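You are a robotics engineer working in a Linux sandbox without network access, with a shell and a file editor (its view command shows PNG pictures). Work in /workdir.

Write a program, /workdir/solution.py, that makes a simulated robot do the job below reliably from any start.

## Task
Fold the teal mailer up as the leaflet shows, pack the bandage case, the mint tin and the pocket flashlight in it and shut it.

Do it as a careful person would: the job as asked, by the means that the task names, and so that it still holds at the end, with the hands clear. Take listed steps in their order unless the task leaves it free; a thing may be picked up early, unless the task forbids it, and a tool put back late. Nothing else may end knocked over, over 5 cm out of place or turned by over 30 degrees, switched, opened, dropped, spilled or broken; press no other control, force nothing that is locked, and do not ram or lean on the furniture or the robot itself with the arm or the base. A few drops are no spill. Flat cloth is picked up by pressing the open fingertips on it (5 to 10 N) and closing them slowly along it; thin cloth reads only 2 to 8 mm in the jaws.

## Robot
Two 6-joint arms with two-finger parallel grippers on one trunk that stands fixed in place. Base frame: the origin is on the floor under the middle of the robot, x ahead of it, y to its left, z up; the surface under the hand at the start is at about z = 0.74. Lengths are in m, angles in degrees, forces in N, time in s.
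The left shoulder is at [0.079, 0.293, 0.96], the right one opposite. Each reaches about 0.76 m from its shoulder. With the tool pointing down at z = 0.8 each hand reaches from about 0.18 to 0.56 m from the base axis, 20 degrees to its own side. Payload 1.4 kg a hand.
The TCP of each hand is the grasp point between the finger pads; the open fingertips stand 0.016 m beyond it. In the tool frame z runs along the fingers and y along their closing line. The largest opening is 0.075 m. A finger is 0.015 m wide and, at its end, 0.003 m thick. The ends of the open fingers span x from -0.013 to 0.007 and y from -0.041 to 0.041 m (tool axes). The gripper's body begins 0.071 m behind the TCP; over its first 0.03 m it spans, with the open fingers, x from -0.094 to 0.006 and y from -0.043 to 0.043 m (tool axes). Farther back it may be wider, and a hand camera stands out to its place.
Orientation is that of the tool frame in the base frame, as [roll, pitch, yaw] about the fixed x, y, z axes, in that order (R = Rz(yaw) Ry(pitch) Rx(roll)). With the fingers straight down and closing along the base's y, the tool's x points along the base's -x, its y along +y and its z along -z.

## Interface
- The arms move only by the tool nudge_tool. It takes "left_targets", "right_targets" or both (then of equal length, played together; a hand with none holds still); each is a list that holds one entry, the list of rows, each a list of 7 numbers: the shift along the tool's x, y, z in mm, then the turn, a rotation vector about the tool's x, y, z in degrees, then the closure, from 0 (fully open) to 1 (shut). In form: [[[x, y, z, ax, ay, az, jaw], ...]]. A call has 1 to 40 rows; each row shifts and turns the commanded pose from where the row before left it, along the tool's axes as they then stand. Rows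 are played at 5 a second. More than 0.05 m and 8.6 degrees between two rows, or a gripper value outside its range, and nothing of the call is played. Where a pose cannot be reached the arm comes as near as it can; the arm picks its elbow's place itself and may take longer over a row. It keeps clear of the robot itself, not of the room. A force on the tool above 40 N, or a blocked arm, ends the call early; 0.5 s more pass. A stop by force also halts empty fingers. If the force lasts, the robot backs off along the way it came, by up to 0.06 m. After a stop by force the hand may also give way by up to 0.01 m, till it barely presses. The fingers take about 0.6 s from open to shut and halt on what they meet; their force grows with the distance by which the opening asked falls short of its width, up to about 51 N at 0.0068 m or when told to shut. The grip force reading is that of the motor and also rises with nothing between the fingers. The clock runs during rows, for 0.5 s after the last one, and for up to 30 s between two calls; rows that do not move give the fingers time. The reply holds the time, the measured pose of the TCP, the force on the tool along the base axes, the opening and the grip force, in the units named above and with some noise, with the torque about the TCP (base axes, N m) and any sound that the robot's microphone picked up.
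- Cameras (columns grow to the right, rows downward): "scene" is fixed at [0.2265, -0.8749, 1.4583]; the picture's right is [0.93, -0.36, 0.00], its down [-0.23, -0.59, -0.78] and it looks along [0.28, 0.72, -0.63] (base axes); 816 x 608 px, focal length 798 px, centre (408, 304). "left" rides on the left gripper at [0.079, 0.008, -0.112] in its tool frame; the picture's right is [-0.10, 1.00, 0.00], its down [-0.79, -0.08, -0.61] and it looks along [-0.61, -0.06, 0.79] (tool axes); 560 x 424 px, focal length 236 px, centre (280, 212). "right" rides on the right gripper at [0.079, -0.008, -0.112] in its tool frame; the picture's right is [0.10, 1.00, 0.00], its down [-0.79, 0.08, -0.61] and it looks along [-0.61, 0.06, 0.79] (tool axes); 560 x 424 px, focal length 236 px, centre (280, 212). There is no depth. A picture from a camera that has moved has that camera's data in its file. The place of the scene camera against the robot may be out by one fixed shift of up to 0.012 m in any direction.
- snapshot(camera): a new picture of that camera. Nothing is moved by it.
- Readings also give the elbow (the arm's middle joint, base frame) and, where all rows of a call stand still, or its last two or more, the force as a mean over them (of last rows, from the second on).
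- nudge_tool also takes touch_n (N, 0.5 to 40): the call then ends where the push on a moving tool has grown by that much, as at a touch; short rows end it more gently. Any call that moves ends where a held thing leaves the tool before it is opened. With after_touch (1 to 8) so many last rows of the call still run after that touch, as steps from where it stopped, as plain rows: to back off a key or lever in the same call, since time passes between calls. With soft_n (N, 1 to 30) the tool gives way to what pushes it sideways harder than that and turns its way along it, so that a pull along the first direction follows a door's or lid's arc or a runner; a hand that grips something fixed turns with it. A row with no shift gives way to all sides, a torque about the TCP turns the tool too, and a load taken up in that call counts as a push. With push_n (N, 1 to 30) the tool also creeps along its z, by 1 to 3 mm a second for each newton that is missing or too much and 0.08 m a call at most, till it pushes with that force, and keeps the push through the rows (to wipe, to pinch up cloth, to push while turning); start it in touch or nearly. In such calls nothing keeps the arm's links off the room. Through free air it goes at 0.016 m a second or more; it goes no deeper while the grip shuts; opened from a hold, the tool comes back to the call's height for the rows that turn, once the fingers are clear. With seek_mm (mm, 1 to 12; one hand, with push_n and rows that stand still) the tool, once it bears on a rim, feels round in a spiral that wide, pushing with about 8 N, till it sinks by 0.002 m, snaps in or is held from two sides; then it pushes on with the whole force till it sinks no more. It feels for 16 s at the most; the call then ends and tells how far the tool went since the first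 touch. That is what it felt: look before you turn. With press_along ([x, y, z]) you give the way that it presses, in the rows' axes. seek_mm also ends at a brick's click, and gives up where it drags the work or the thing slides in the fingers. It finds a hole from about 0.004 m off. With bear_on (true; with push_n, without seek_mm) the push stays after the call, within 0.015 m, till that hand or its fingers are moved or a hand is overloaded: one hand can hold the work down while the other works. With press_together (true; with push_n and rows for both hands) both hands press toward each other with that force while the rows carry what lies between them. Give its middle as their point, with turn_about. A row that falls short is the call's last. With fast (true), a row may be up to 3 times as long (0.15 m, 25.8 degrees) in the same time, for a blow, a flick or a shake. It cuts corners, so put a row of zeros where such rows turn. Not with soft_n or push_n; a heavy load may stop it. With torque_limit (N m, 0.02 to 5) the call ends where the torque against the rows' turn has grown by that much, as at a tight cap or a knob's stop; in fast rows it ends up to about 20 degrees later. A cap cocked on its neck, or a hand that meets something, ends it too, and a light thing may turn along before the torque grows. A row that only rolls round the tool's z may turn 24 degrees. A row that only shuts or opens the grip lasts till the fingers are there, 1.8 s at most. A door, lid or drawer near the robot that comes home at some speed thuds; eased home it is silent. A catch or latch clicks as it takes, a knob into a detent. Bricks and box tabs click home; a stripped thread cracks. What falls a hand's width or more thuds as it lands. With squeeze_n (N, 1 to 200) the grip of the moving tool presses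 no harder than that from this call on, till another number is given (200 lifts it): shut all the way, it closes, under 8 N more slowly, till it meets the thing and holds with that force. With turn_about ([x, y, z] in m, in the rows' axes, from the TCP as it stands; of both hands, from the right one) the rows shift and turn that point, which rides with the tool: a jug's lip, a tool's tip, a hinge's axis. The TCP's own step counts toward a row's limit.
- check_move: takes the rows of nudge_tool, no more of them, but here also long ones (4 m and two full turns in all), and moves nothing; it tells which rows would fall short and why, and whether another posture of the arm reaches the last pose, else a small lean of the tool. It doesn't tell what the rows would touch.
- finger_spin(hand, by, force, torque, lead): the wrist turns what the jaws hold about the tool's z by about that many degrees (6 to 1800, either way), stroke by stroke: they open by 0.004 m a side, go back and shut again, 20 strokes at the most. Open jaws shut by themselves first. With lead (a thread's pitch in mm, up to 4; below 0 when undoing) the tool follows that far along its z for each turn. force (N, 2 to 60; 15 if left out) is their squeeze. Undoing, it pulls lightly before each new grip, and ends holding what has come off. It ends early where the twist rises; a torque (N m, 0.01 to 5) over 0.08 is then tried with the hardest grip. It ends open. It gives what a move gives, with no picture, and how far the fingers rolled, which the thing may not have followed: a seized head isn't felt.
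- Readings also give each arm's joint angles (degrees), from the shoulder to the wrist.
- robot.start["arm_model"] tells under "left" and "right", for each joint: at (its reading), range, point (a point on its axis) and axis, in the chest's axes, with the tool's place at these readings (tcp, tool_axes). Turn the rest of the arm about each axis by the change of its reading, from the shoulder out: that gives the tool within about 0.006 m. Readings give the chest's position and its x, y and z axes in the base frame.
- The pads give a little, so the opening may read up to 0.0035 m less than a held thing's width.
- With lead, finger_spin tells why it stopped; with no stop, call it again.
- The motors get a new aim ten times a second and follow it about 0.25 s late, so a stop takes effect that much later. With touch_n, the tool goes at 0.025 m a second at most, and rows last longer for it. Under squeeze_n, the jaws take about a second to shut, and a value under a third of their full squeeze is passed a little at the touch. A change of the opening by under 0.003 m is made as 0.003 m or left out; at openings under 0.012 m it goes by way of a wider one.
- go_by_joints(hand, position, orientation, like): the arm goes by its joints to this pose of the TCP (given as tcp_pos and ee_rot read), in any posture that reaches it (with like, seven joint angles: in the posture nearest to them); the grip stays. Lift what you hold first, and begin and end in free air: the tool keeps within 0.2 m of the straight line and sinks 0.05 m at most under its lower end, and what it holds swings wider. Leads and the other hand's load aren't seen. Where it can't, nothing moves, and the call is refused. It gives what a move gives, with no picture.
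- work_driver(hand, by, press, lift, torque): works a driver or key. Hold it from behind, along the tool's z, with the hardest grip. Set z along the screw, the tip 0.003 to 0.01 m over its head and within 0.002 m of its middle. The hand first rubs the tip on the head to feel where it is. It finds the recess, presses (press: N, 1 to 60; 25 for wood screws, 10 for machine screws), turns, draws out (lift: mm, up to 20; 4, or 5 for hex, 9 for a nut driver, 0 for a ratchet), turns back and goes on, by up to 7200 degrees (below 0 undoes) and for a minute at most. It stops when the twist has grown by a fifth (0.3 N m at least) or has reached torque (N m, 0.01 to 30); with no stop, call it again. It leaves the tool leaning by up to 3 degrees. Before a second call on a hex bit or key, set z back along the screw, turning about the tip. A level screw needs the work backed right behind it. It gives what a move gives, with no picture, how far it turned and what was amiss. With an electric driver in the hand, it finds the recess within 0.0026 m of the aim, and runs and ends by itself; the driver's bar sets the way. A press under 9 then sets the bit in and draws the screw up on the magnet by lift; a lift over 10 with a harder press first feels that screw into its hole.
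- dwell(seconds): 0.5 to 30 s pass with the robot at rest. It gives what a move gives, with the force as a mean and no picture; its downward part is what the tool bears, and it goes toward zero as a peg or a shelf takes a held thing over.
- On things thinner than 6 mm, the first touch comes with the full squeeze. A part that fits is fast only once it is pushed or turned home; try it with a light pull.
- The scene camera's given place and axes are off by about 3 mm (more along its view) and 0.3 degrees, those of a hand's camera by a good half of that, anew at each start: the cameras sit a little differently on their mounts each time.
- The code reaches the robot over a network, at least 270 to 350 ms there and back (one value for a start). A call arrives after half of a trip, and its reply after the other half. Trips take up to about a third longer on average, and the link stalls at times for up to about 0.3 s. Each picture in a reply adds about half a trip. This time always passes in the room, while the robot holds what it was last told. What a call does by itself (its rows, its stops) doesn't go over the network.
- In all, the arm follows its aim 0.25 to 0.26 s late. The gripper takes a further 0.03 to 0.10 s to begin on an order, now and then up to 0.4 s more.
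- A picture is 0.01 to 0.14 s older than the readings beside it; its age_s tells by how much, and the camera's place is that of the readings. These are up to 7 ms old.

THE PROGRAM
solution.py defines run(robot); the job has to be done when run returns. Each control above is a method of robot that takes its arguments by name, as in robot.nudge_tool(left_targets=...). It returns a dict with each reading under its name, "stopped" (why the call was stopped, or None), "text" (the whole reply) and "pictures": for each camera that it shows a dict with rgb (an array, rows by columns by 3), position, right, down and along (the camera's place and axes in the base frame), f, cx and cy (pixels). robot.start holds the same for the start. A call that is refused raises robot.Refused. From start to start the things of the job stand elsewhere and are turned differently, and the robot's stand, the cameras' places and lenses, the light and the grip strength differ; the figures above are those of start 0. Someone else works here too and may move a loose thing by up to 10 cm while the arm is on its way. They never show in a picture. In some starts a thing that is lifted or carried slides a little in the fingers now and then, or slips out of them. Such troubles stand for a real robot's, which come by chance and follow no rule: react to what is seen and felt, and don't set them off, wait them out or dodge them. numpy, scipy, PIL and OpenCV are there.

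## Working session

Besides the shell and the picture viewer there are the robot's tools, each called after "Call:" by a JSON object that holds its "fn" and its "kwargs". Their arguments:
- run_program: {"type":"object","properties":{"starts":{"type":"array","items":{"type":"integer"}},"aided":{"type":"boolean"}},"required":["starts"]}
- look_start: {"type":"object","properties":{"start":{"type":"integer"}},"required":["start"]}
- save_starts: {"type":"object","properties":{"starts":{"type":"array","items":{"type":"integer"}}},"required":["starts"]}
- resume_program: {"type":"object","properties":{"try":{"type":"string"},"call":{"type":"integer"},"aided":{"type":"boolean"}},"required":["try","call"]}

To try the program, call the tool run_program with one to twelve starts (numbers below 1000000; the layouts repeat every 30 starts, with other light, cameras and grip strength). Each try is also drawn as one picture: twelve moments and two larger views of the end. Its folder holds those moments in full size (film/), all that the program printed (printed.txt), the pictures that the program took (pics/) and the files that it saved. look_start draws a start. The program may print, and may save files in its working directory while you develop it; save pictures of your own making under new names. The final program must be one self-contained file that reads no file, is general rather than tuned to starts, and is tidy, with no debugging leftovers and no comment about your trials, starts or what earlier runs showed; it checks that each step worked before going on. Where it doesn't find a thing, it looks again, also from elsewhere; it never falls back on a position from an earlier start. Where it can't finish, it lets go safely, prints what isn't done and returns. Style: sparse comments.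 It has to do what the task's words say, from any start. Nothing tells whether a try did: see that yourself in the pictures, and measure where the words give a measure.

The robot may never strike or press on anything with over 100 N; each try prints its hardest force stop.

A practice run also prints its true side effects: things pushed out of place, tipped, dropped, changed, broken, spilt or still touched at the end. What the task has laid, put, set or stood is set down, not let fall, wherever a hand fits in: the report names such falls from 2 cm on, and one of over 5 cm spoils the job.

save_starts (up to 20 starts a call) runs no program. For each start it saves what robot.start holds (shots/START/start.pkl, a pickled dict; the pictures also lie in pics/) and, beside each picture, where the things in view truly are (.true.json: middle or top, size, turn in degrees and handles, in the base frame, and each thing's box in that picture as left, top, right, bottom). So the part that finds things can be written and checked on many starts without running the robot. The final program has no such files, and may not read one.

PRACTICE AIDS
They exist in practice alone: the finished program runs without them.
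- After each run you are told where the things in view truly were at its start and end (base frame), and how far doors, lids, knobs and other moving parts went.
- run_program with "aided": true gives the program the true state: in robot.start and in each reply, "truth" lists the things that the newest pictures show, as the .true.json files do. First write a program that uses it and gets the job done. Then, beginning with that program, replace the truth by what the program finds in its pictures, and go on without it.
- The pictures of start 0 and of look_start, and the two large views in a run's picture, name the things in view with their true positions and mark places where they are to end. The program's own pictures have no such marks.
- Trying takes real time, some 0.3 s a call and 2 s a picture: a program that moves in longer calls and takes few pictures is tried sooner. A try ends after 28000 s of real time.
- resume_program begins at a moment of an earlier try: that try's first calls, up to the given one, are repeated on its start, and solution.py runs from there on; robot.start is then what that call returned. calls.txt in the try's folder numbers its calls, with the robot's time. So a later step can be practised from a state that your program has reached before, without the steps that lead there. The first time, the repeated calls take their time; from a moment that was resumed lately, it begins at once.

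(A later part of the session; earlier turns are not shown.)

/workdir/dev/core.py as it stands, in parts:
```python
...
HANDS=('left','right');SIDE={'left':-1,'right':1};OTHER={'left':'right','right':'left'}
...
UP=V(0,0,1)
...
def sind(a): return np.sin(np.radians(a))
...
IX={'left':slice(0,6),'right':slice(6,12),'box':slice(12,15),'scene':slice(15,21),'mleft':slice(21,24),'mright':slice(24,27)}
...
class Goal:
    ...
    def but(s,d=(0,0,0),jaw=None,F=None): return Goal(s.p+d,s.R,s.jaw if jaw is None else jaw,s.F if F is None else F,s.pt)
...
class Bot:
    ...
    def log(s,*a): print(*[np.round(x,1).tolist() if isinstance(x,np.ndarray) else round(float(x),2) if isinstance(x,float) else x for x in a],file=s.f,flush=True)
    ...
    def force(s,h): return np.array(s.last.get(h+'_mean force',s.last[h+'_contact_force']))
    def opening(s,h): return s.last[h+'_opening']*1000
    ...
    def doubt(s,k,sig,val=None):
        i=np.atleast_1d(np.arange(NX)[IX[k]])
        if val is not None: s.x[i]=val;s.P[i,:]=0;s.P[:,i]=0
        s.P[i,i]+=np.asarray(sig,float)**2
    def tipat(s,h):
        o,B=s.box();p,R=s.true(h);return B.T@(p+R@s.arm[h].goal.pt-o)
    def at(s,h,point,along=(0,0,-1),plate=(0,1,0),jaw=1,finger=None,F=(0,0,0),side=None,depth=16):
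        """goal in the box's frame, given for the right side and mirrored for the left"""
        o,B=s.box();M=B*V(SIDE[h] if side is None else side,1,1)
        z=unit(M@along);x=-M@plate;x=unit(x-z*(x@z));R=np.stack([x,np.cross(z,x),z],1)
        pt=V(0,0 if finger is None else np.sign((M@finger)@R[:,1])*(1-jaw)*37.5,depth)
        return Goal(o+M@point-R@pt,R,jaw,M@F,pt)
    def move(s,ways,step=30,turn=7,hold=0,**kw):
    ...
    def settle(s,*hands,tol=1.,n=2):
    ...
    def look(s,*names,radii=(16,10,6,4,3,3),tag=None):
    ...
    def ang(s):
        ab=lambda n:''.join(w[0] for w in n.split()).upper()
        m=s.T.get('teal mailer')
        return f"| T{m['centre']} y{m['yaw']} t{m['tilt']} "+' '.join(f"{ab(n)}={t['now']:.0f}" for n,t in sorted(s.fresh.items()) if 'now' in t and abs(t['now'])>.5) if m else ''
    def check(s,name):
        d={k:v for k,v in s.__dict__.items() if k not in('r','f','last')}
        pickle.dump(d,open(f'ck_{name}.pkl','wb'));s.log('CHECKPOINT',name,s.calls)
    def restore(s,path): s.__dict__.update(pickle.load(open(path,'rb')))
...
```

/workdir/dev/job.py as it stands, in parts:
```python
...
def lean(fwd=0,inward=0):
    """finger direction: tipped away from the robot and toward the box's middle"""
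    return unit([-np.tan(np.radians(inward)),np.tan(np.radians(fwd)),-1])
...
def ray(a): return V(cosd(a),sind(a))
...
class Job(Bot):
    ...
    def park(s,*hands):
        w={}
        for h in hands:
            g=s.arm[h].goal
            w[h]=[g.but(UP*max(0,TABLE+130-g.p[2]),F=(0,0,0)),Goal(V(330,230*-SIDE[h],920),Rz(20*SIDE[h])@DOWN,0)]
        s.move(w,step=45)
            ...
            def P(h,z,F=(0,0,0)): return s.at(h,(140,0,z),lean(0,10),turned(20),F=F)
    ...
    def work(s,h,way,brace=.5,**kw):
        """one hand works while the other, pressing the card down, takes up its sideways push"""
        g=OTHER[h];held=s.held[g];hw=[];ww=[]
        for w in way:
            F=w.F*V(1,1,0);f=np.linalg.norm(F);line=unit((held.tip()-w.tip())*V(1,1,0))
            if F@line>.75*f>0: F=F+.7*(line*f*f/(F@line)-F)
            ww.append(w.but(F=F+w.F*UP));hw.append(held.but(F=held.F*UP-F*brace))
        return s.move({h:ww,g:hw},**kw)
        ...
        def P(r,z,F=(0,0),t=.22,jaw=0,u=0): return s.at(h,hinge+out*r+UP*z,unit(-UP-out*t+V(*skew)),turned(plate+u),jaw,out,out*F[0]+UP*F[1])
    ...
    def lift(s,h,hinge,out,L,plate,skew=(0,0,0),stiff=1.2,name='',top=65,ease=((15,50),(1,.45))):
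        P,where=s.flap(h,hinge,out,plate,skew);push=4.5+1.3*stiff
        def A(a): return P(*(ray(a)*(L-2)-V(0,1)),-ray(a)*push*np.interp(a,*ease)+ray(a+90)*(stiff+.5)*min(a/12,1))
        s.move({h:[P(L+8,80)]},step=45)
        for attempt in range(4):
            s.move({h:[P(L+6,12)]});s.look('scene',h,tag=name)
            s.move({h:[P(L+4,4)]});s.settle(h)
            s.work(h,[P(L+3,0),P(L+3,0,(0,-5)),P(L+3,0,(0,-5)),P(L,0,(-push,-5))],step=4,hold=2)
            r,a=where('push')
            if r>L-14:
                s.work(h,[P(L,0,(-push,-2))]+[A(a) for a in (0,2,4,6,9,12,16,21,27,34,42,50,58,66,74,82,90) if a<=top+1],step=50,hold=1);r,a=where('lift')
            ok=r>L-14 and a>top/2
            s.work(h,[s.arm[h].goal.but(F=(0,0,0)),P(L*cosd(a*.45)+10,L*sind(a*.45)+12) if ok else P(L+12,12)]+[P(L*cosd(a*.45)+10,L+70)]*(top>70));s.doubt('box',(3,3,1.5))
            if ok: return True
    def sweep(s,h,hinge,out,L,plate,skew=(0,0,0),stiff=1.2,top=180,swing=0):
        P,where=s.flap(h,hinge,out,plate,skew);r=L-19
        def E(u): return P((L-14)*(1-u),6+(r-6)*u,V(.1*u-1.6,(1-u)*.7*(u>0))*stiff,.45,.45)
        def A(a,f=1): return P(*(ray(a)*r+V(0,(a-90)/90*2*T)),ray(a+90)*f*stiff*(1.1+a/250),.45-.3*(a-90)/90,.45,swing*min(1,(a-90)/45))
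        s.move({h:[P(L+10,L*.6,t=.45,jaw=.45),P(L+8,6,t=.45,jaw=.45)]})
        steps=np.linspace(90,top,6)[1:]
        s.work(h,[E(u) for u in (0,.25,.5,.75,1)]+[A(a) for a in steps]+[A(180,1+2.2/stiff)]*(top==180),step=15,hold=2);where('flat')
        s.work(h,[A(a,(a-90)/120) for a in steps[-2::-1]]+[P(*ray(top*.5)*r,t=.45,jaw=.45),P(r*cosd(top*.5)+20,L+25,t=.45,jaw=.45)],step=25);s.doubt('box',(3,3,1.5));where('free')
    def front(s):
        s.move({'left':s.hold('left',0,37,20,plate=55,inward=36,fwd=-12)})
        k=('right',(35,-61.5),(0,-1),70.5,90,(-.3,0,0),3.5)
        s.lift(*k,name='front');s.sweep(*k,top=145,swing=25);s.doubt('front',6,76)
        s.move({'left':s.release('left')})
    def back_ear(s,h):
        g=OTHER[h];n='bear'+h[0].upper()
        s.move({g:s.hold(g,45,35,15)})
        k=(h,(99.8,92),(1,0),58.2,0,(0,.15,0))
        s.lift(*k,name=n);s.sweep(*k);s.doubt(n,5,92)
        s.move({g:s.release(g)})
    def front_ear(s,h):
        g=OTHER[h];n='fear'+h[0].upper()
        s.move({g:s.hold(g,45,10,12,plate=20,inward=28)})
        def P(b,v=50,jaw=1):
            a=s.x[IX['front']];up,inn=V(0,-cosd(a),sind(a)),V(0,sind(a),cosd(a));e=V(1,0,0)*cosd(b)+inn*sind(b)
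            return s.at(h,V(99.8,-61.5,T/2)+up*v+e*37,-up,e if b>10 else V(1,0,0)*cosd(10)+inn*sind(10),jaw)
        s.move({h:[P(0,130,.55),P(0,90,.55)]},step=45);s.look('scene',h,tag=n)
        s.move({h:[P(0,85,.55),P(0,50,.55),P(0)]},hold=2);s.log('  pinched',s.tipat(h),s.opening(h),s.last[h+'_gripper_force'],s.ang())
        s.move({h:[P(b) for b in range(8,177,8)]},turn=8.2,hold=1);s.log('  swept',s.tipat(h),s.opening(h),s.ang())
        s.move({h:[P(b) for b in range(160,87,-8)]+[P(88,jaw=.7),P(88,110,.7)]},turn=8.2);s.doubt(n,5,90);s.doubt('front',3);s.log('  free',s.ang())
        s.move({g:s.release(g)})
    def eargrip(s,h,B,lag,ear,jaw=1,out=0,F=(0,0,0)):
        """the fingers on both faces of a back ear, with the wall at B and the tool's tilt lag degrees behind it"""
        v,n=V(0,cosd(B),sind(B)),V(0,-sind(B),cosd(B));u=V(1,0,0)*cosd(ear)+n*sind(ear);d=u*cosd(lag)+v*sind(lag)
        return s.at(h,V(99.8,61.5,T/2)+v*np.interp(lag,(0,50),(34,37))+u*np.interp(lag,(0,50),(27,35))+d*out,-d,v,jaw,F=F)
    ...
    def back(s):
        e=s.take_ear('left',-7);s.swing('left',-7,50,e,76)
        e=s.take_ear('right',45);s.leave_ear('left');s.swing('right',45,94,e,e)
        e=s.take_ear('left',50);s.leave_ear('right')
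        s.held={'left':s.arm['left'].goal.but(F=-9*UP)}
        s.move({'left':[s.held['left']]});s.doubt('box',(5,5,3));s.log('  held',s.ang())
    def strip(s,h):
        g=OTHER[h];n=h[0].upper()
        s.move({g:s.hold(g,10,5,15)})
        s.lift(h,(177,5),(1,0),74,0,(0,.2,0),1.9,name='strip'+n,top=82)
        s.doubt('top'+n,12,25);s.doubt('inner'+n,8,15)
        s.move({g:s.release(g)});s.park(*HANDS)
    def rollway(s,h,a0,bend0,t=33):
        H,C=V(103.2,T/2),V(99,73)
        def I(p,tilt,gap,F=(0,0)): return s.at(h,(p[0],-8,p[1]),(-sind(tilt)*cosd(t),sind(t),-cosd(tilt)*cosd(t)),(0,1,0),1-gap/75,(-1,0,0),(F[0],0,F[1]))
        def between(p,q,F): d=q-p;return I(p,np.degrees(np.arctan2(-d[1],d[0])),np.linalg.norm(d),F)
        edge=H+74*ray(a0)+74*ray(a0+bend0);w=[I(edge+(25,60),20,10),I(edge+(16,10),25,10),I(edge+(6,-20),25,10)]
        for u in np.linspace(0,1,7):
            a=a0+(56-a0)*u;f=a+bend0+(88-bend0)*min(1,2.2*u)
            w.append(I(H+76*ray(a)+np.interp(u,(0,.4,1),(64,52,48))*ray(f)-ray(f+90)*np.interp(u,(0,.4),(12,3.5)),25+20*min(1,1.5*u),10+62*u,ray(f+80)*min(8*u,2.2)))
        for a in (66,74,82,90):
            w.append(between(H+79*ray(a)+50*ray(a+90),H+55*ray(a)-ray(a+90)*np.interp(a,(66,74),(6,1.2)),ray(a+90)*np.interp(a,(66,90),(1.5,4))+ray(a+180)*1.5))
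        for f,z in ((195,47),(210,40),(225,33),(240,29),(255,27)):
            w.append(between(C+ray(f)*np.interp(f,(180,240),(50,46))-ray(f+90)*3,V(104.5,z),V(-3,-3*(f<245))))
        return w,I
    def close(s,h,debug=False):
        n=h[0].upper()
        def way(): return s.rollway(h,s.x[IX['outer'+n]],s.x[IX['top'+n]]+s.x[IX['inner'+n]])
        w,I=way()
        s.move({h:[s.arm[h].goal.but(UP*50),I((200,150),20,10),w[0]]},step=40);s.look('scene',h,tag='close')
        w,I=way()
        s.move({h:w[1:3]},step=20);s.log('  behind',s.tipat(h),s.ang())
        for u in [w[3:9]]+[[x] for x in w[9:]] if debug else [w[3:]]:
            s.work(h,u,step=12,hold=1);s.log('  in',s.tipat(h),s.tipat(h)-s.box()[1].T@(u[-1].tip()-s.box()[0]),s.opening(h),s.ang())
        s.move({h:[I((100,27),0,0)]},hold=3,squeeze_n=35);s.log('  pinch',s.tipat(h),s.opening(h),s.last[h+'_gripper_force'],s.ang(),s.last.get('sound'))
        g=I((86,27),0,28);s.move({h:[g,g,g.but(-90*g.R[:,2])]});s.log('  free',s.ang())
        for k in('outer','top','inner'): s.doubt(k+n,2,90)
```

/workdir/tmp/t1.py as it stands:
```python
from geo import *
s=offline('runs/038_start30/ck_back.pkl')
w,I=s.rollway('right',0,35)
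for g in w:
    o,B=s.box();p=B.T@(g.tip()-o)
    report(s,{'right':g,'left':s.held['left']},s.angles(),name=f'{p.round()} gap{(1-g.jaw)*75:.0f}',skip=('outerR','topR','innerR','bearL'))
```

```bash
cd /workdir && python3 - <<'E'
s=open('dev/job.py').read()
s=s.replace("s.sweep(*k,top=145,swing=25);s.doubt('front',6,76)","s.sweep(*k,top=180,swing=25);s.doubt('front',5,84);s.doubt('fearR',8,-36);s.doubt('fearL',8,-36)")
s=s.replace("""        s.move({h:[P(0,130,.55),P(0,90,.55)]},step=45);s.look('scene',h,tag=n)
        s.move({h:[P(0,85,.55),P(0,50,.55),P(0)]},hold=2)""","""        b=s.x[IX[n]];s.move({h:[P(b,130,.3),P(b,90,.3)]},step=45);s.look('scene',h,tag=n);b=s.x[IX[n]]
        s.move({h:[P(b,85,.3),P(b,52,.3),P(b/2,50,.6),P(8,50,.7),P(8)]},hold=2)""")
s=s.replace("""            s.move({h:[P(L+6,12)]});s.look('scene',h,tag=name)
            s.move({h:[P(L+4,4)]});s.settle(h)
            s.work(h,[P(L+3,0),P(L+3,0,(0,-5)),P(L+3,0,(0,-5)),P(L,0,(-push,-5))],step=4,hold=2)""","""            s.move({h:[P(L+8,12)]});s.look('scene',h,tag=name)
            s.move({h:[P(L+7,5)]});s.settle(h,tol=2.5)
            s.work(h,[P(L+7,0),P(L+7,0,(0,-5)),P(L+7,0,(0,-5)),P(L,0,(-push,-5))],step=4,hold=2)""")
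open('dev/job.py','w').write(s)
E
cat > solution.py <<'E'
import sys; sys.path.insert(0,'/workdir/dev')
from job import *
def run(robot):
    s=Job(robot);s.restore('/workdir/runs/022_start30/ck_placed.pkl')
    s.front();s.check('front');s.front_ear('right');s.front_ear('left');s.check('fears');s.back_ear('right');s.back_ear('left');s.park(*HANDS);s.look('scene',*HANDS,tag='end');s.log(s.ang());s.check('ears')
    s.strip('right');s.strip('left');s.look('scene',*HANDS,tag='end');s.log(s.ang());s.check('strips')
    s.back();s.check('back')
    s.close('right',True);s.look('scene',*HANDS,tag='end');s.log(s.ang());s.check('closed')
E
```

```text
(no output)
```

Call:
{"fn": "resume_program", "kwargs": {"try": "022_start30", "call": 6, "aided": true}}

```text
start 30: the program ran to its end; ended at 276 s after 135 calls; force stops 0; side effects: welcome box left back ear is still touched; picture: runs/042_start30/film.png
truly, at the start (base frame, m): teal mailer middle [0.404, -0.029, 0.741], turned -96.0 degrees; bandage case middle [0.353, 0.296, 0.748], turned 60.0 degrees; teal mailer inside top [0.408, -0.029, 0.743], turned -96.0 degrees; mint tin middle [0.558, 0.266, 0.748], turned 144.0 degrees; pocket flashlight middle [0.424, -0.342, 0.748], turned -22.0 degrees; teal mailer left front ear middle [0.323, 0.108, 0.741], turned to -0.0 degrees (shut 90.0, open 0.0); teal mailer right front ear middle [0.295, -0.145, 0.741], turned to -0.0 degrees (shut 90.0, open 0.0); teal mailer front wall middle [0.308, -0.018, 0.741], turned to 0.0 degrees (shut 90.0, open 0.0); teal mailer right outer wall middle [0.389, -0.167, 0.741], turned to 0.0 degrees (shut 90.0, open 0.0); teal mailer left outer wall middle [0.42, 0.109, 0.741], turned to 0.0 degrees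 (shut 90.0, open 0.0); teal mailer left wall top middle [0.424, 0.148, 0.741], turned to 0.0 degrees (shut 90.0, open 0.0); teal mailer right wall top middle [0.385, -0.206, 0.741], turned to 0.0 degrees (shut 90.0, open 0.0); teal mailer left inner wall middle [0.428, 0.186, 0.741], turned to 0.0 degrees (shut 90.0, open 0.0); teal mailer right inner wall middle [0.38, -0.244, 0.741], turned to 0.0 degrees (shut 90.0, open 0.0); teal mailer right back ear middle [0.485, -0.166, 0.741], turned to 0.0 degrees (shut 90.0, open 0.0); teal mailer back wall middle [0.501, -0.04, 0.741], turned to -0.0 degrees (shut 90.0, open 0.0)
truly, at the end (base frame, m): teal mailer middle [0.412, -0.009, 0.741], turned -94.0 degrees; bandage case middle [0.353, 0.296, 0.748], turned 60.0 degrees; teal mailer inside top [0.416, -0.009, 0.743], turned -94.0 degrees; mint tin middle [0.558, 0.266, 0.748], turned 144.0 degrees; pocket flashlight middle [0.424, -0.342, 0.748], turned -22.0 degrees; teal mailer left back ear middle [0.452, 0.095, 0.775], turned to 78.0 degrees (shut 90.0, open 0.0); teal mailer left front ear middle [0.377, 0.095, 0.781], turned to 88.9 degrees (shut 90.0, open 0.0); teal mailer left outer wall middle [0.422, 0.13, 0.742], turned to 0.1 degrees (shut 90.0, open 0.0); teal mailer right front ear middle [0.363, -0.106, 0.781], turned to 89.0 degrees (shut 90.0, open 0.0); teal mailer left wall top middle [0.424, 0.169, 0.742], turned to 5.8 degrees (shut 90.0, open 0.0); teal mailer left lid wing middle [0.477, 0.106, 0.873], turned to -0.2 degrees (shut 90.0, open 0.0); teal mailer left inner wall middle [0.427, 0.2, 0.764], turned to 31.6 degrees (shut 90.0, open 0.0); teal mailer right inner wall middle [0.399, -0.188, 0.792], turned to 7.6 degrees (shut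 90.0, open 0.0); teal mailer back wall middle [0.472, -0.013, 0.777], turned to 92.2 degrees (shut 90.0, open 0.0); teal mailer right lid wing middle [0.46, -0.131, 0.873], turned to 0.0 degrees (shut 90.0, open 0.0); teal mailer right back ear middle [0.437, -0.112, 0.775], turned to 86.9 degrees (shut 90.0, open 0.0)
truly, parts that move: teal mailer left front ear turns from 90 (shut) to 0 (open) degrees: -0 at the start, -32.7 to 166.1 on the way, 88.9 at the end; teal mailer right front ear turns from 90 (shut) to 0 (open) degrees: -0 at the start, -32.7 to 165.2 on the way, 89 at the end; teal mailer front wall turns from 90 (shut) to 0 (open) degrees: 0 at the start, 0 to 148.8 on the way, 78.2 at the end; teal mailer right outer wall turns from 90 (shut) to 0 (open) degrees: 0 at the start, 0 to 24.8 on the way, 7.5 at the end; teal mailer left outer wall turns from 90 (shut) to 0 (open) degrees: 0 at the start, 0 to 0.1 on the way, 0.1 at the end; teal mailer left wall top turns from 90 (shut) to 0 (open) degrees: 0 at the start, 0 to 21.3 on the way, 5.8 at the end; teal mailer right wall top turns from 90 (shut) to 0 (open) degrees: 0 at the start, 0 to 120.6 on the way, 67.1 at the end; teal mailer left inner wall turns from 90 (shut) to 0 (open) degrees: 0 at the start, 0 to 67.5 on the way, 31.6 at the end
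```

```bash
cd /workdir && tmp/lg '/settle/d;s/LLW=-1 //;s/RLW=-. //;s/ med.*//'
```

```text
look front [(227, 323), (90, 160)]
   push r,a [63.9, -4.4] | T[0.411, -0.006] y-92.0 
   lift r,a [64.4, 63.8] | T[0.411, -0.006] y-92.0 FW=61
   flat r,a [45.2, 151.4] | T[0.412, -0.006] y-92.0 FW=149 LFE=-33 RFE=-33
   free r,a [95.3, 77.0] | T[0.412, -0.006] y-92.0 FW=80 LFE=-21 RFE=-21
CHECKPOINT front 20
look fearR [(261, 339), (112, 133)]
  pinched [138.2, -66.0, 51.3] 1.9 50.9 | T[0.411, -0.006] y-92.0 FW=80 LFE=-21 RFE=10
  swept [65.0, -56.7, 54.8] 2.4 | T[0.414, -0.006] y-89.0 FW=78 LFE=-21 RFE=165
  free | T[0.414, -0.005] y-89.0 FW=79 LFE=-21 RFE=89
look fearL [(89, 341), (122, 141)]
  pinched [-138.7, -66.2, 52.1] 1.9 50.8 | T[0.414, -0.006] y-89.0 FW=81 LFE=10 RFE=89
  swept [-61.7, -55.0, 56.0] 2.4 | T[0.416, -0.006] y-92.0 FW=78 LFE=166 RFE=89
  free | T[0.416, -0.006] y-92.0 FW=79 LFE=90 RFE=89
CHECKPOINT fears 36
look bearR [(220, 345), (130, 178)]
   push r,a [53.4, -0.8] | T[0.416, -0.006] y-92.0 FW=79 LFE=90
   lift r,a [56.6, 65.9] | T[0.416, -0.006] y-92.0 FW=79 LFE=90 RBE=64 RFE=89
   flat r,a [39.3, 170.2] | T[0.416, -0.006] y-92.0 FW=79 LFE=90 RBE=172 RFE=89
   free r,a [82.9, 75.6] | T[0.416, -0.006] y-92.0 FW=79 LFE=90 RFE=89
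look bearL [(208, 360), (121, 176)]
   push r,a [56.8, -0.6] | T[0.416, -0.006] y-92.0 FW=79 LFE=90 RFE=89
   lift r,a [58.3, 61.7] | T[0.416, -0.006] y-92.0 FW=79 LBE=63 LFE=90 RFE=89
   flat r,a [39.4, 168.8] | T[0.416, -0.006] y-92.0 FW=79 LBE=172 LFE=90 RFE=89
   free r,a [81.1, 74.8] | T[0.416, -0.006] y-92.0 FW=79 LFE=90 RFE=89
look end [(254, 362), (265, 349), (263, 352)]
| T[0.416, -0.006] y-92.0 FW=79 LFE=90 RFE=89
CHECKPOINT ears 67
look stripR [(268, 364), (127, 211)]
   push r,a [69.2, -1.1] | T[0.416, -0.006] y-92.0 FW=79 LFE=90 RFE=89
   lift r,a [74.0, 77.7] | T[0.416, -0.006] y-92.0 FW=79 LFE=90 RIW=23 RWT=52
look stripL [(186, 371), (130, 213)]
   push r,a [73.8, -0.6] | T[0.416, -0.006] y-92.0 FW=79 LFE=90 RWT=22
   lift r,a [72.7, 84.7] | T[0.416, -0.006] y-92.0 FW=79 LFE=90 LIW=68 LWT=21 RWT=22
look end [(236, 376), (242, 353), (247, 349)]
| T[0.416, -0.006] y-92.0 FW=79 LFE=90 LIW=32 LWT=6 RIW=6 RWT=22
CHECKPOINT strips 95
look bearL [(240, 375), (150, 190)]
  pinch [-0.5, 0.4, -1.7] 2.2 51.1 | T[0.416, -0.008] y-92.0 FW=79 LBE=88 LFE=90 LIW=32 LWT=6 RIW=6
  swung | T[0.413, -0.007] y-91.0 BW=48 FW=79 LBE=76 LFE=90 LIW=32 LWT=6 RIW=6
look bearR [(192, 346), (92, 188)]
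  pinch [0.9, -1.5, -1.7] 2.2 50.6 | T[0.413, -0.007] y-91.0 BW=48 LBE=76 LFE=90 LIW=32 LWT=6 RBE=92 RFE=89
  left | T[0.413, -0.007] y-91.0 BW=48 LBE=76 LFE=90 LIW=32 LWT=6 RBE=92 RWT=22
  swung | T[0.414, -0.008] y-93.0 t1 LBE=76 LFE=90 LIW=32 LWT=6 RBE=90 RWT=22
look bearL [(200, 321), (115, 249)]
  pinch [1.8, 1.1, -0.2] 2.2 51.1 | T[0.414, -0.009] y-93.0 LBE=77 LIW=32 LWT=6 RBE=90 RWT=22
  left | T[0.414, -0.009] y-93.0 FW=79 LBE=77 LIW=32 LWT=6 RBE=90 RFE=89
  held | T[0.413, -0.009] y-93.0 FW=79 LBE=76 LIW=32 LWT=6 RBE=90 RFE=89
CHECKPOINT back 121
look close [(214, 331), (81, 103)]
  behind [248.2, -11.2, 16.0] | T[0.413, -0.009] y-93.0 BW=92 FW=79 LBE=77 LIW=32 LWT=6 RIW=6 RWT=22
  in [124.4, -14.4, 88.1] [1.1, -6.4, -5.9] 61.3 | T[0.411, -0.008] y-94.0 LBE=78 LIW=32 LWT=6 RBE=90 RIW=20 ROW=25 RWT=84
  in [113.6, -13.0, 87.1] [4.7, -5.0, -8.2] 72.4 | T[0.411, -0.008] y-94.0 LBE=78 LIW=32 LWT=6 RBE=90 RIW=15 ROW=8 RWT=82
  in [93.7, -11.2, 87.9] [4.1, -3.2, -5.9] 61.0 | T[0.411, -0.007] y-94.0 LBE=78 LIW=32 LWT=6 RBE=90 RIW=16 ROW=14 RWT=117
  in [73.9, -9.3, 94.1] [-3.0, -1.3, 3.2] 58.1 | T[0.411, -0.007] y-94.0 LBE=78 LIW=32 LWT=6 RBE=90 RIW=15 ROW=14 RWT=118
  in [58.1, -9.5, 92.0] [-6.6, -1.5, 5.6] 58.1 | T[0.411, -0.007] y-95.0 LBE=78 LIW=32 LWT=6 RBE=90 RIW=15 ROW=14 RWT=121
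  in [39.6, -9.5, 90.7] [-13.6, -1.5, 10.5] 57.8 | T[0.411, -0.007] y-95.0 FW=79 LBE=78 LIW=32 LWT=6 RBE=90 RIW=8 ROW=8
  in [43.8, -16.7, 60.7] [-7.1, -8.7, -2.6] 54.8 | T[0.41, -0.007] y-95.0 FW=80 LBE=79 LIW=32 LWT=6 RBE=90 RIW=8 ROW=8 RWT=67
  in [47.4, -16.2, 49.8] [-8.5, -8.2, -1.8] 50.0 | T[0.41, -0.007] y-95.0 FW=80 LBE=79 LIW=32 LWT=6 RBE=90 RIW=8 ROW=8 RWT=67
  in [53.8, -16.5, 40.0] [-9.8, -8.5, -1.9] 41.8 | T[0.41, -0.007] y-95.0 FW=79 LBE=79 LIW=32 LWT=6 RBE=90 RIW=8 ROW=8 RWT=67
  in [63.0, -16.4, 32.9] [-10.4, -8.4, -1.8] 31.9 | T[0.41, -0.007] y-95.0 FW=79 LBE=79 LIW=32 LWT=6 RBE=90 RIW=8 ROW=8 RWT=67
  in [66.4, -7.8, 37.3] [-17.8, 0.2, 8.0] 21.1 | T[0.411, -0.008] y-94.0 FW=78 LBE=78 LIW=32 LWT=6 RBE=91 RFE=97 RIW=8 ROW=8 RWT=67
  pinch [91.8, -5.5, 35.2] 2.2 31.4 | T[0.412, -0.009] y-94.0 LBE=78 LIW=32 LWT=6 RBE=87 RFE=92 RIW=8 ROW=8 RWT=67 None
  free | T[0.412, -0.009] y-94.0 BW=92 LBE=78 LIW=32 LWT=6 RBE=87 RIW=8 ROW=8
look end [(193, 323), (55, 145), (54, 208)]
| T[0.412, -0.009] y-94.0 BW=92 LBE=78 LIW=32 LWT=6 RBE=87 RIW=8
CHECKPOINT closed 141
```

```bash
cd /workdir && python3 - <<'E'
s=open('dev/job.py').read()
i=s.index("        edge=H+74*ray(a0)+74*ray(a0+bend0);w=");j=s.index("        return w,I")
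s=s[:i]+'''        def face(a,bend,r): return H+76*ray(a)+r*ray(a+bend)-3*ray(a+bend+90)
        edge=face(a0,bend0,74);low=face(a0,62,30)
        w=[I(edge+(25,60),35,8),I(edge+(22,10),45,8),I(V(max(edge[0],low[0])+10,low[1]),45,8)]
        for u in np.linspace(0,1,9):
            a=a0+(90-a0)*u;r=30+6*u;bend=62+8*u;p=face(a,bend,r);F=ray(a+bend+75)*(2+1.5*u)
            w.append(I(p,45,8+50*min(1,1.5*u),F) if u<1 else between(p,V(105,60),F))
        for f,r,z in ((178,38,57),(195,42,48),(210,45,40),(225,46,33),(240,46,29),(255,46,27)):
            w.append(between(C+V(0,3)*(f<200)+ray(f)*r-ray(f+90)*3,V(104.5,z),V(-3,-3.5*(f<245))))
'''+s[j:]
s=s.replace("for u in [w[3:9]]+[[x] for x in w[9:]] if debug","for u in [w[3:4],w[4:7],w[7:10]]+[[x] for x in w[10:]] if debug")
open('dev/job.py','w').write(s)
E
cat > solution.py <<'E'
import sys; sys.path.insert(0,'/workdir/dev')
from job import *
def run(robot):
    s=Job(robot);s.restore('/workdir/runs/042_start30/ck_back.pkl')
    s.close('right',True);s.look('scene',*HANDS,tag='end');s.log(s.ang());s.check('closed')
E
sed -i 's/runs\/038_start30/runs\/042_start30/;s/w,I=s.rollway(.right.,0,35)/w,I=s.rollway("right",0,30)/' tmp/t1.py; python3 tmp/t1.py | cut -d'|' -f1,2
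```

```text
[270.  -8.  96.] gap8 | r m38 x236 z124  
[267.  -8.  46.] gap8 | r m36 x235 z62  
[255.  -8.  26.] gap8 | r m34 x236 z42  
[196.  -8.  26.] gap8 | r m30 x239 z42  
[189.  -8.  45.] gap17 | r m30 x239 z58  
[178.  -8.  62.] gap27 | r m29 x239 z71  
[164.  -8.  76.] gap36 | r m29 x240 z82  
[148.  -8.  87.] gap46 | r m29 x240 z90  
[129.  -8.  94.] gap55 | r m29 x241 z94  
[110.  -8.  98.] gap58 | r m30 x242 z96  
[90. -8. 97.] gap58 | r m30 x243 z96  
[70. -8. 92.] gap47 | r m32 x244 z98 f-/fearR 4, f-/bearR 14 
[61. -8. 80.] gap49 | r m39 x245 z104 f-/fearR 4, f-/bearR 12 
[58. -8. 68.] gap51 | r m41 x245 z97 f-/fearR 4, f-/bearR 9 
[59. -8. 53.] gap48 | r m45 x245 z90 f-/fearR 5, f-/bearR 9 
[64. -8. 43.] gap41 | r m46 x245 z83 f-/fearR 4, f-/bearR 9 
[73. -8. 35.] gap32 | r m47 x245 z78 f-/fearR 5, f-/bearR 9 
[84. -8. 29.] gap20 | r m48 x245 z76 f-/fearR 5, f-/bearR 9, f+/fearR 10, f+/bearR 12 
```

Call:
{"fn": "resume_program", "kwargs": {"try": "042_start30", "call": 121, "aided": true}}

```text
start 30: the program ran to its end; ended at 279 s after 20 calls; force stops 0; side effects: welcome box left back ear is still touched; welcome box right inner is still touched; picture: runs/043_start30/film.png
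truly, at the start (base frame, m): teal mailer middle [0.404, -0.029, 0.741], turned -96.0 degrees; bandage case middle [0.353, 0.296, 0.748], turned 60.0 degrees; teal mailer inside top [0.408, -0.029, 0.743], turned -96.0 degrees; mint tin middle [0.558, 0.266, 0.748], turned 144.0 degrees; pocket flashlight middle [0.424, -0.342, 0.748], turned -22.0 degrees; teal mailer left front ear middle [0.323, 0.108, 0.741], turned to -0.0 degrees (shut 90.0, open 0.0); teal mailer right front ear middle [0.295, -0.145, 0.741], turned to -0.0 degrees (shut 90.0, open 0.0); teal mailer front wall middle [0.308, -0.018, 0.741], turned to 0.0 degrees (shut 90.0, open 0.0); teal mailer right outer wall middle [0.389, -0.167, 0.741], turned to 0.0 degrees (shut 90.0, open 0.0); teal mailer left outer wall middle [0.42, 0.109, 0.741], turned to 0.0 degrees (shut 90.0, open 0.0); teal mailer left wall top middle [0.424, 0.148, 0.741], turned to 0.0 degrees (shut 90.0, open 0.0); teal mailer right wall top middle [0.385, -0.206, 0.741], turned to 0.0 degrees (shut 90.0, open 0.0); teal mailer left inner wall middle [0.428, 0.186, 0.741], turned to 0.0 degrees (shut 90.0, open 0.0); teal mailer right inner wall middle [0.38, -0.244, 0.741], turned to 0.0 degrees (shut 90.0, open 0.0); teal mailer right back ear middle [0.485, -0.166, 0.741], turned to 0.0 degrees (shut 90.0, open 0.0); teal mailer back wall middle [0.501, -0.04, 0.741], turned to -0.0 degrees (shut 90.0, open 0.0)
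truly, at the end (base frame, m): teal mailer middle [0.411, 0.006, 0.741], turned -99.0 degrees; bandage case middle [0.353, 0.296, 0.748], turned 60.0 degrees; teal mailer inside top [0.415, 0.005, 0.743], turned -99.0 degrees; mint tin middle [0.558, 0.266, 0.748], turned 144.0 degrees; pocket flashlight middle [0.424, -0.342, 0.748], turned -22.0 degrees; teal mailer left back ear middle [0.459, 0.102, 0.775], turned to 85.0 degrees (shut 90.0, open 0.0); teal mailer left front ear middle [0.387, 0.111, 0.78], turned to 88.8 degrees (shut 90.0, open 0.0); teal mailer left outer wall middle [0.432, 0.143, 0.742], turned to 0.0 degrees (shut 90.0, open 0.0); teal mailer right inner wall middle [0.391, -0.12, 0.825], turned to 77.3 degrees (shut 90.0, open 0.0); teal mailer right wall top middle [0.388, -0.144, 0.798], turned to 11.5 degrees (shut 90.0, open 0.0); teal mailer right front ear middle [0.356, -0.088, 0.78], turned to 87.4 degrees (shut 90.0, open 0.0); teal mailer left wall top middle [0.438, 0.181, 0.742], turned to 5.8 degrees (shut 90.0, open 0.0); teal mailer left lid wing middle [0.486, 0.114, 0.873], turned to -0.2 degrees (shut 90.0, open 0.0); teal mailer right outer wall middle [0.391, -0.12, 0.769], turned to 49.3 degrees (shut 90.0, open 0.0); teal mailer left inner wall middle [0.442, 0.212, 0.763], turned to 31.6 degrees (shut 90.0, open 0.0); teal mailer right lid wing middle [0.449, -0.12, 0.873], turned to 1.2 degrees (shut 90.0, open 0.0)
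truly, parts that move: teal mailer left front ear turns from 90 (shut) to 0 (open) degrees: -0 at the start, -32.7 to 166.1 on the way, 88.8 at the end; teal mailer right front ear turns from 90 (shut) to 0 (open) degrees: -0 at the start, -32.7 to 165.2 on the way, 87.4 at the end; teal mailer front wall turns from 90 (shut) to 0 (open) degrees: 0 at the start, 0 to 148.8 on the way, 78.9 at the end; teal mailer right outer wall turns from 90 (shut) to 0 (open) degrees: 0 at the start, 0 to 86.4 on the way, 49.3 at the end; teal mailer left outer wall turns from 90 (shut) to 0 (open) degrees: 0 at the start, 0 to 0.2 on the way, 0 at the end; teal mailer left wall top turns from 90 (shut) to 0 (open) degrees: 0 at the start, 0 to 21.3 on the way, 5.8 at the end; teal mailer right wall top turns from 90 (shut) to 0 (open) degrees: 0 at the start, -15.9 to 78.1 on the way, 11.5 at the end; teal mailer left inner wall turns from 90 (shut) to 0 (open) degrees: 0 at the start, 0 to 67.5 on the way, 31.6 at the end
```

```bash
cd /workdir && tmp/lg '/settle/d;s/LLW=-1 //;s/RLW=-. //;s/ med.*//;s/LBE=7. //;s/LIW=32 LWT=6 //'
```

```text
look close [(212, 332), (95, 122)]
  behind [256.7, -10.9, 27.4] | T[0.413, -0.009] y-93.0 BW=92 FW=79 RIW=6 RWT=22
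  in [193.0, -9.4, 31.2] [-2.9, -1.4, 4.7] 8.4 | T[0.413, -0.009] y-93.0 RBE=90 RIW=15 ROW=7 RWT=41
  in [160.7, -12.0, 79.5] [-3.8, -4.0, 3.6] 36.5 | T[0.412, -0.008] y-94.0 RBE=90 RIW=13 ROW=40 RWT=37
  in [136.4, -2.3, 83.3] [26.6, 5.7, -14.4] 57.2 | T[0.421, 0.01] y-93.0 LBE=81 RBE=90 RIW=11 ROW=42 RWT=39
  in [123.4, 4.4, 82.2] [33.6, 12.4, -14.9] 57.2 | T[0.427, 0.021] y-92.0 LBE=82 RBE=90 RIW=10 ROW=41 RWT=43
  in [76.8, -6.0, 84.9] [6.4, 2.0, -7.5] 47.3 | T[0.422, 0.017] y-95.0 LBE=84 LWT=6 RBE=90 RIW=17 ROW=67 RWT=68
  in [63.8, -7.0, 83.6] [2.6, 1.0, 3.3] 50.2 | T[0.421, 0.016] y-95.0 LBE=84 LWT=6 RBE=90 RIW=17 ROW=73 RWT=74
  in [53.6, -5.2, 79.7] [-4.0, 2.8, 11.7] 50.2 | T[0.421, 0.015] y-95.0 LBE=85 LWT=6 RBE=90 RFE=91 RIW=20 ROW=77 RWT=78
  in [45.0, -0.1, 77.5] [-13.5, 7.9, 24.4] 47.0 | T[0.421, 0.015] y-95.0 LBE=85 LWT=6 RBE=90 RFE=94 RIW=34 ROW=79 RWT=68
  in [43.1, 0.6, 74.2] [-21.2, 8.6, 31.6] 41.3 | T[0.421, 0.015] y-95.0 LBE=85 LWT=6 RBE=90 RFE=96 RIW=56 ROW=81 RWT=52
  in [48.5, 1.2, 70.9] [-24.9, 9.2, 36.2] 35.1 | T[0.421, 0.015] y-95.0 LBE=85 LWT=6 RBE=90 RFE=94 RIW=83 RLW=3 ROW=83 RWT=31
  in [52.9, 2.0, 68.4] [-31.3, 10.0, 39.1] 27.8 | T[0.421, 0.015] y-95.0 LBE=85 LWT=6 RBE=90 RFE=90 RIW=132 RLW=2 ROW=86 RWT=-16
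  pinch [66.3, 3.0, 65.5] 26.7 29.6 | T[0.421, 0.015] y-95.0 LBE=85 LWT=6 RBE=90 RIW=128 RLW=3 ROW=86 RWT=-6 None
  free | T[0.411, 0.006] y-99.0 LBE=85 RIW=77 RLW=1 ROW=49 RWT=12
look end [(62, 323), (42, 133), (43, 212)]
| T[0.411, 0.006] y-99.0 LBE=85 RIW=77 RLW=1 ROW=49 RWT=12
CHECKPOINT closed 141
```

```bash
cd /workdir && python3 - <<'E'
s=open('dev/job.py').read()
s=s.replace("""        s.held={'left':s.arm['left'].goal.but(F=-9*UP)}
        s.move({'left':[s.held['left']]});s.doubt('box',(5,5,3));s.log('  held',s.ang())""","""        s.steady(e)
    def steady(s,e):
        s.held={'left':s.eargrip('left',85,50,e,F=-9*UP)}
        s.move({'left':[s.held['left']]},hold=1);s.doubt('box',(5,5,3));s.doubt('back',3,87);s.log('  held',s.ang())""")
open('dev/job.py','w').write(s)
E
cat > solution.py <<'E'
import sys; sys.path.insert(0,'/workdir/dev')
from job import *
def run(robot):
    s=Job(robot);s.restore('/workdir/runs/042_start30/ck_back.pkl')
    s.steady(s.x[IX['bearL']])
    s.close('right',True);s.look('scene',*HANDS,tag='end');s.log(s.ang());s.check('closed')
E
```

```text
(no output)
```

Call:
{"fn": "resume_program", "kwargs": {"try": "042_start30", "call": 121, "aided": true}}

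```text
start 30: the program ran to its end; ended at 279 s after 21 calls; force stops 0; side effects: welcome box left back ear is still touched; welcome box right inner is still touched; picture: runs/044_start30/film.png
truly, at the start (base frame, m): teal mailer middle [0.404, -0.029, 0.741], turned -96.0 degrees; bandage case middle [0.353, 0.296, 0.748], turned 60.0 degrees; teal mailer inside top [0.408, -0.029, 0.743], turned -96.0 degrees; mint tin middle [0.558, 0.266, 0.748], turned 144.0 degrees; pocket flashlight middle [0.424, -0.342, 0.748], turned -22.0 degrees; teal mailer left front ear middle [0.323, 0.108, 0.741], turned to -0.0 degrees (shut 90.0, open 0.0); teal mailer right front ear middle [0.295, -0.145, 0.741], turned to -0.0 degrees (shut 90.0, open 0.0); teal mailer front wall middle [0.308, -0.018, 0.741], turned to 0.0 degrees (shut 90.0, open 0.0); teal mailer right outer wall middle [0.389, -0.167, 0.741], turned to 0.0 degrees (shut 90.0, open 0.0); teal mailer left outer wall middle [0.42, 0.109, 0.741], turned to 0.0 degrees (shut 90.0, open 0.0); teal mailer left wall top middle [0.424, 0.148, 0.741], turned to 0.0 degrees (shut 90.0, open 0.0); teal mailer right wall top middle [0.385, -0.206, 0.741], turned to 0.0 degrees (shut 90.0, open 0.0); teal mailer left inner wall middle [0.428, 0.186, 0.741], turned to 0.0 degrees (shut 90.0, open 0.0); teal mailer right inner wall middle [0.38, -0.244, 0.741], turned to 0.0 degrees (shut 90.0, open 0.0); teal mailer right back ear middle [0.485, -0.166, 0.741], turned to 0.0 degrees (shut 90.0, open 0.0); teal mailer back wall middle [0.501, -0.04, 0.741], turned to -0.0 degrees (shut 90.0, open 0.0)
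truly, at the end (base frame, m): teal mailer middle [0.408, -0.008, 0.743], turned -96.0 degrees; bandage case middle [0.353, 0.296, 0.748], turned 60.0 degrees; teal mailer inside top [0.412, -0.008, 0.744], turned -96.0 degrees; mint tin middle [0.558, 0.266, 0.748], turned 144.0 degrees; pocket flashlight middle [0.424, -0.342, 0.748], turned -22.0 degrees; teal mailer left back ear middle [0.457, 0.092, 0.778], turned to 80.2 degrees (shut 90.0, open 0.0); teal mailer left front ear middle [0.38, 0.097, 0.78], turned to 88.9 degrees (shut 90.0, open 0.0); teal mailer left outer wall middle [0.423, 0.13, 0.742], turned to 0.8 degrees (shut 90.0, open 0.0); teal mailer right inner wall middle [0.394, -0.124, 0.824], turned to 63.9 degrees (shut 90.0, open 0.0); teal mailer right front ear middle [0.357, -0.103, 0.782], turned to 88.1 degrees (shut 90.0, open 0.0); teal mailer right wall top middle [0.391, -0.154, 0.804], turned to 34.6 degrees (shut 90.0, open 0.0); teal mailer left wall top middle [0.428, 0.169, 0.742], turned to 5.8 degrees (shut 90.0, open 0.0); teal mailer left lid wing middle [0.495, 0.103, 0.872], turned to -0.2 degrees (shut 90.0, open 0.0); teal mailer right outer wall middle [0.394, -0.133, 0.772], turned to 51.1 degrees (shut 90.0, open 0.0); teal mailer left inner wall middle [0.431, 0.2, 0.764], turned to 31.6 degrees (shut 90.0, open 0.0); teal mailer back wall middle [0.472, -0.015, 0.778], turned to 84.5 degrees (shut 90.0, open 0.0)
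truly, parts that move: teal mailer left front ear turns from 90 (shut) to 0 (open) degrees: -0 at the start, -0 to 88.9 on the way, 88.9 at the end; teal mailer right front ear turns from 90 (shut) to 0 (open) degrees: -0 at the start, -0 to 100 on the way, 88.1 at the end; teal mailer front wall turns from 90 (shut) to 0 (open) degrees: 0 at the start, 0 to 78.9 on the way, 78.9 at the end; teal mailer right outer wall turns from 90 (shut) to 0 (open) degrees: 0 at the start, 0 to 91.7 on the way, 51.1 at the end; teal mailer left outer wall turns from 90 (shut) to 0 (open) degrees: 0 at the start, 0 to 0.9 on the way, 0.8 at the end; teal mailer left wall top turns from 90 (shut) to 0 (open) degrees: 0 at the start, 0 to 5.8 on the way, 5.8 at the end; teal mailer right wall top turns from 90 (shut) to 0 (open) degrees: 0 at the start, 0 to 69 on the way, 34.6 at the end; teal mailer left inner wall turns from 90 (shut) to 0 (open) degrees: 0 at the start, 0 to 31.6 on the way, 31.6 at the end
```

```bash
cd /workdir && tmp/lg '/settle/d;s/LLW=-1 //;s/RLW=-. //;s/ med.*//;s/LBE=7. //;s/LIW=32 LWT=6 //'
```

```text
  held | T[0.413, -0.009] y-93.0 FW=79 RBE=90 RWT=22
look close [(208, 321), (103, 137)]
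  behind [256.0, -10.6, 27.1] | T[0.413, -0.009] y-93.0 BW=85 FW=79 RIW=6 RWT=22
  in [192.8, -11.3, 30.6] [-3.1, -3.3, 4.2] 8.4 | T[0.412, -0.008] y-94.0 BW=85 RIW=15 ROW=6 RWT=41
  in [161.7, -13.5, 77.5] [-2.7, -5.5, 1.6] 36.5 | T[0.41, -0.007] y-95.0 RBE=90 RIW=13 ROW=38 RWT=38
  in [107.4, -14.6, 97.8] [-2.4, -6.6, 0.0] 58.1 | T[0.41, -0.006] y-95.0 LBE=80 LWT=6 RBE=90 RIW=13 ROW=72 RWT=37
  in [87.0, -13.9, 95.6] [-2.8, -5.9, -1.5] 58.3 | T[0.41, -0.006] y-95.0 LWT=6 RBE=90 RIW=13 ROW=84 RWT=37
  in [72.4, -13.5, 87.2] [2.0, -5.5, -5.2] 47.3 | T[0.41, -0.006] y-95.0 LWT=6 RBE=100 RFE=94 RIW=16 ROW=91 RWT=49
  in [59.1, -12.3, 81.5] [-2.1, -4.3, 1.2] 50.2 | T[0.41, -0.006] y-95.0 LBE=80 LWT=6 RBE=108 RFE=99 RIW=20 ROW=92 RWT=64
  in [49.2, -10.4, 73.5] [-8.4, -2.4, 5.4] 50.2 | T[0.41, -0.006] y-95.0 LBE=80 RBE=105 RFE=100 RIW=27 ROW=92 RWT=69
  in [49.0, -8.2, 60.8] [-9.5, -0.2, 7.7] 47.5 | T[0.41, -0.006] y-95.0 LBE=80 RBE=106 RFE=98 RIW=52 ROW=92 RWT=64
  in [55.4, -7.7, 50.2] [-9.0, 0.3, 7.6] 39.7 | T[0.41, -0.006] y-95.0 LBE=80 RBE=99 RFE=96 RIW=74 ROW=91 RWT=60
  in [64.2, -7.3, 42.5] [-9.2, 0.7, 7.8] 30.0 | T[0.41, -0.006] y-95.0 LBE=80 RFE=93 RIW=95 ROW=90 RWT=55
  in [73.3, -6.2, 40.1] [-10.9, 1.8, 10.8] 21.6 | T[0.41, -0.006] y-95.0 RBE=92 RFE=91 RIW=106 ROW=90 RWT=55
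  pinch [91.4, -3.7, 37.0] 9.5 19.5 | T[0.411, -0.007] y-95.0 RBE=90 RFE=90 RIW=120 ROW=90 RWT=58 None
  free | T[0.408, -0.008, 0.743] y-96.0 t1 BW=84 LBE=80 LIW=32 LOW=1 LWT=6 RIW=64 ROW=51 RWT=35
look end [(161, 335), (33, 139), (58, 219)]
| T[0.408, -0.008, 0.743] y-96.0 t1 BW=84 LBE=80 LIW=32 LOW=1 LWT=6 RIW=64 ROW=51 RWT=35
CHECKPOINT closed 142
```

```bash
cd /workdir && python3 - <<'E'
s=open('dev/job.py').read()
s=s.replace("def rollway(s,h,a0,bend0,t=33):","def rollway(s,h,a0,bend0,t=40):")
s=s.replace("return s.at(h,(p[0],-8,p[1]),(-sind(tilt)","return s.at(h,(p[0],18,p[1]),(-sind(tilt)")
s=s.replace("""        s.move({h:[I((100,27),0,0)]},hold=3,squeeze_n=35);s.log('  pinch',s.tipat(h),s.opening(h),s.last[h+'_gripper_force'],s.ang(),s.last.get('sound'))
        g=I((86,27),0,28);s.move({h:[g,g,g.but(-90*g.R[:,2])]});s.log('  free',s.ang())
""","""        s.seat(h)
    def seat(s,h):
        n=h[0].upper()
        def S(z,gap,F=0): return s.at(h,(100,-36,z),lean(40),(0,1,0),1-gap/75,F=(0,0,-F),depth=-71)
        def say(t): s.log('  ',t,s.tipat(h),s.opening(h),s.last[h+'_gripper_force'],s.force(h),s.ang(),s.last.get('sound'))
        s.move({h:[S(92,14),S(80,13),S(78,12,8)]},hold=2,squeeze_n=200);say('a')
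        s.move({h:[S(78,12,16)]},hold=2);say('b')
        s.move({h:[S(78,12,24)]},hold=2);say('c')
        s.move({h:[S(78,0,24)]},hold=3);say('d')
        g=S(80,28);s.move({h:[S(78,28,24),S(78,28,24),g,g.but(-90*g.R[:,2])]});say('free')
""")
s=s.replace("for u in [w[3:4],w[4:7],w[7:10]]+[[x] for x in w[10:]] if debug","for u in [w[3:12],w[12:15],w[15:]] if debug")
open('dev/job.py','w').write(s)
E
python3 tmp/t1.py | cut -d'|' -f1,2,4 | tail -9
```

```text
[110.  18.  98.] gap58 | r m29 x261 z87  | hands 
[90. 18. 97.] gap58 | r m30 x262 z86  | hands 
[70. 18. 92.] gap47 | r m32 x263 z87 f-/bearR 4, f+/wingR 11 | hands 
[61. 18. 80.] gap49 | r m39 x264 z88 f-/bearR 4, f+/lid 7, f+/wingR 8, f-/wingR 10, f+/tuck 10 | hands 
[58. 18. 68.] gap51 | r m41 x264 z80 f-/bearR 5, f+/lid 7, f+/wingR 8, f-/wingR 9, f+/tuck 12, f-/fearR 14 | hands 
[59. 18. 53.] gap48 | r m44 x264 z72 f-/bearR 5, f+/lid 8, f-/wingR 9, f+/wingR 9, f-/fearR 12 | hands 
[64. 18. 43.] gap41 | r m45 x264 z64 f-/bearR 5, f+/lid 8, f+/wingR 9, f-/wingR 9, f-/fearR 10 | hands 
[73. 18. 35.] gap32 | r m46 x264 z60 f-/bearR 5, f+/lid 9, f+/wingR 9, f-/wingR 9, f-/fearR 9 | hands 
[84. 18. 29.] gap20 | r m47 x264 z57 f-/bearR 5, f-/fearR 8, f+/lid 9, f+/wingR 9, f-/wingR 9, f+/bearR 10, f+/fearR 11 | hands 
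```

Call:
{"fn": "resume_program", "kwargs": {"try": "042_start30", "call": 121, "aided": true}}

```text
start 30: the program ran to its end; ended at 282 s after 16 calls; force stops 0; side effects: welcome box left back ear is still touched; welcome box right inner is still touched; picture: runs/045_start30/film.png
truly, at the start (base frame, m): teal mailer middle [0.404, -0.029, 0.741], turned -96.0 degrees; bandage case middle [0.353, 0.296, 0.748], turned 60.0 degrees; teal mailer inside top [0.408, -0.029, 0.743], turned -96.0 degrees; mint tin middle [0.558, 0.266, 0.748], turned 144.0 degrees; pocket flashlight middle [0.424, -0.342, 0.748], turned -22.0 degrees; teal mailer left front ear middle [0.323, 0.108, 0.741], turned to -0.0 degrees (shut 90.0, open 0.0); teal mailer right front ear middle [0.295, -0.145, 0.741], turned to -0.0 degrees (shut 90.0, open 0.0); teal mailer front wall middle [0.308, -0.018, 0.741], turned to 0.0 degrees (shut 90.0, open 0.0); teal mailer right outer wall middle [0.389, -0.167, 0.741], turned to 0.0 degrees (shut 90.0, open 0.0); teal mailer left outer wall middle [0.42, 0.109, 0.741], turned to 0.0 degrees (shut 90.0, open 0.0); teal mailer left wall top middle [0.424, 0.148, 0.741], turned to 0.0 degrees (shut 90.0, open 0.0); teal mailer right wall top middle [0.385, -0.206, 0.741], turned to 0.0 degrees (shut 90.0, open 0.0); teal mailer left inner wall middle [0.428, 0.186, 0.741], turned to 0.0 degrees (shut 90.0, open 0.0); teal mailer right inner wall middle [0.38, -0.244, 0.741], turned to 0.0 degrees (shut 90.0, open 0.0); teal mailer right back ear middle [0.485, -0.166, 0.741], turned to 0.0 degrees (shut 90.0, open 0.0); teal mailer back wall middle [0.501, -0.04, 0.741], turned to -0.0 degrees (shut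 90.0, open 0.0)
truly, at the end (base frame, m): teal mailer middle [0.401, -0.011, 0.744], turned -99.0 degrees; bandage case middle [0.353, 0.296, 0.748], turned 60.0 degrees; teal mailer inside top [0.405, -0.011, 0.746], turned -99.0 degrees; mint tin middle [0.558, 0.266, 0.748], turned 144.0 degrees; pocket flashlight middle [0.424, -0.342, 0.748], turned -22.0 degrees; teal mailer left back ear middle [0.454, 0.087, 0.778], turned to 81.8 degrees (shut 90.0, open 0.0); teal mailer right wall top middle [0.383, -0.121, 0.82], turned to 42.3 degrees (shut 90.0, open 0.0); teal mailer right inner wall middle [0.389, -0.087, 0.812], turned to 74.6 degrees (shut 90.0, open 0.0); teal mailer right front ear middle [0.347, -0.103, 0.784], turned to 87.6 degrees (shut 90.0, open 0.0); teal mailer right outer wall middle [0.384, -0.118, 0.782], turned to 79.7 degrees (shut 90.0, open 0.0); teal mailer left front ear middle [0.378, 0.096, 0.779], turned to 88.9 degrees (shut 90.0, open 0.0); teal mailer left outer wall middle [0.422, 0.127, 0.742], turned to 1.4 degrees (shut 90.0, open 0.0); teal mailer right back ear middle [0.422, -0.114, 0.783], turned to 89.5 degrees (shut 90.0, open 0.0); teal mailer left wall top middle [0.428, 0.165, 0.742], turned to 5.8 degrees (shut 90.0, open 0.0); teal mailer left lid wing middle [0.493, 0.098, 0.872], turned to -0.2 degrees (shut 90.0, open 0.0); teal mailer left inner wall middle [0.433, 0.196, 0.763], turned to 31.6 degrees (shut 90.0, open 0.0)
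truly, parts that move: teal mailer left front ear turns from 90 (shut) to 0 (open) degrees: -0 at the start, -0 to 88.9 on the way, 88.9 at the end; teal mailer right front ear turns from 90 (shut) to 0 (open) degrees: -0 at the start, -0 to 97.9 on the way, 87.6 at the end; teal mailer front wall turns from 90 (shut) to 0 (open) degrees: 0 at the start, 0 to 78.9 on the way, 78.9 at the end; teal mailer right outer wall turns from 90 (shut) to 0 (open) degrees: 0 at the start, 0 to 91.5 on the way, 79.7 at the end; teal mailer left outer wall turns from 90 (shut) to 0 (open) degrees: 0 at the start, 0 to 1.6 on the way, 1.4 at the end; teal mailer left wall top turns from 90 (shut) to 0 (open) degrees: 0 at the start, 0 to 5.8 on the way, 5.8 at the end; teal mailer right wall top turns from 90 (shut) to 0 (open) degrees: 0 at the start, 0 to 64.1 on the way, 42.3 at the end; teal mailer left inner wall turns from 90 (shut) to 0 (open) degrees: 0 at the start, 0 to 31.6 on the way, 31.6 at the end
```

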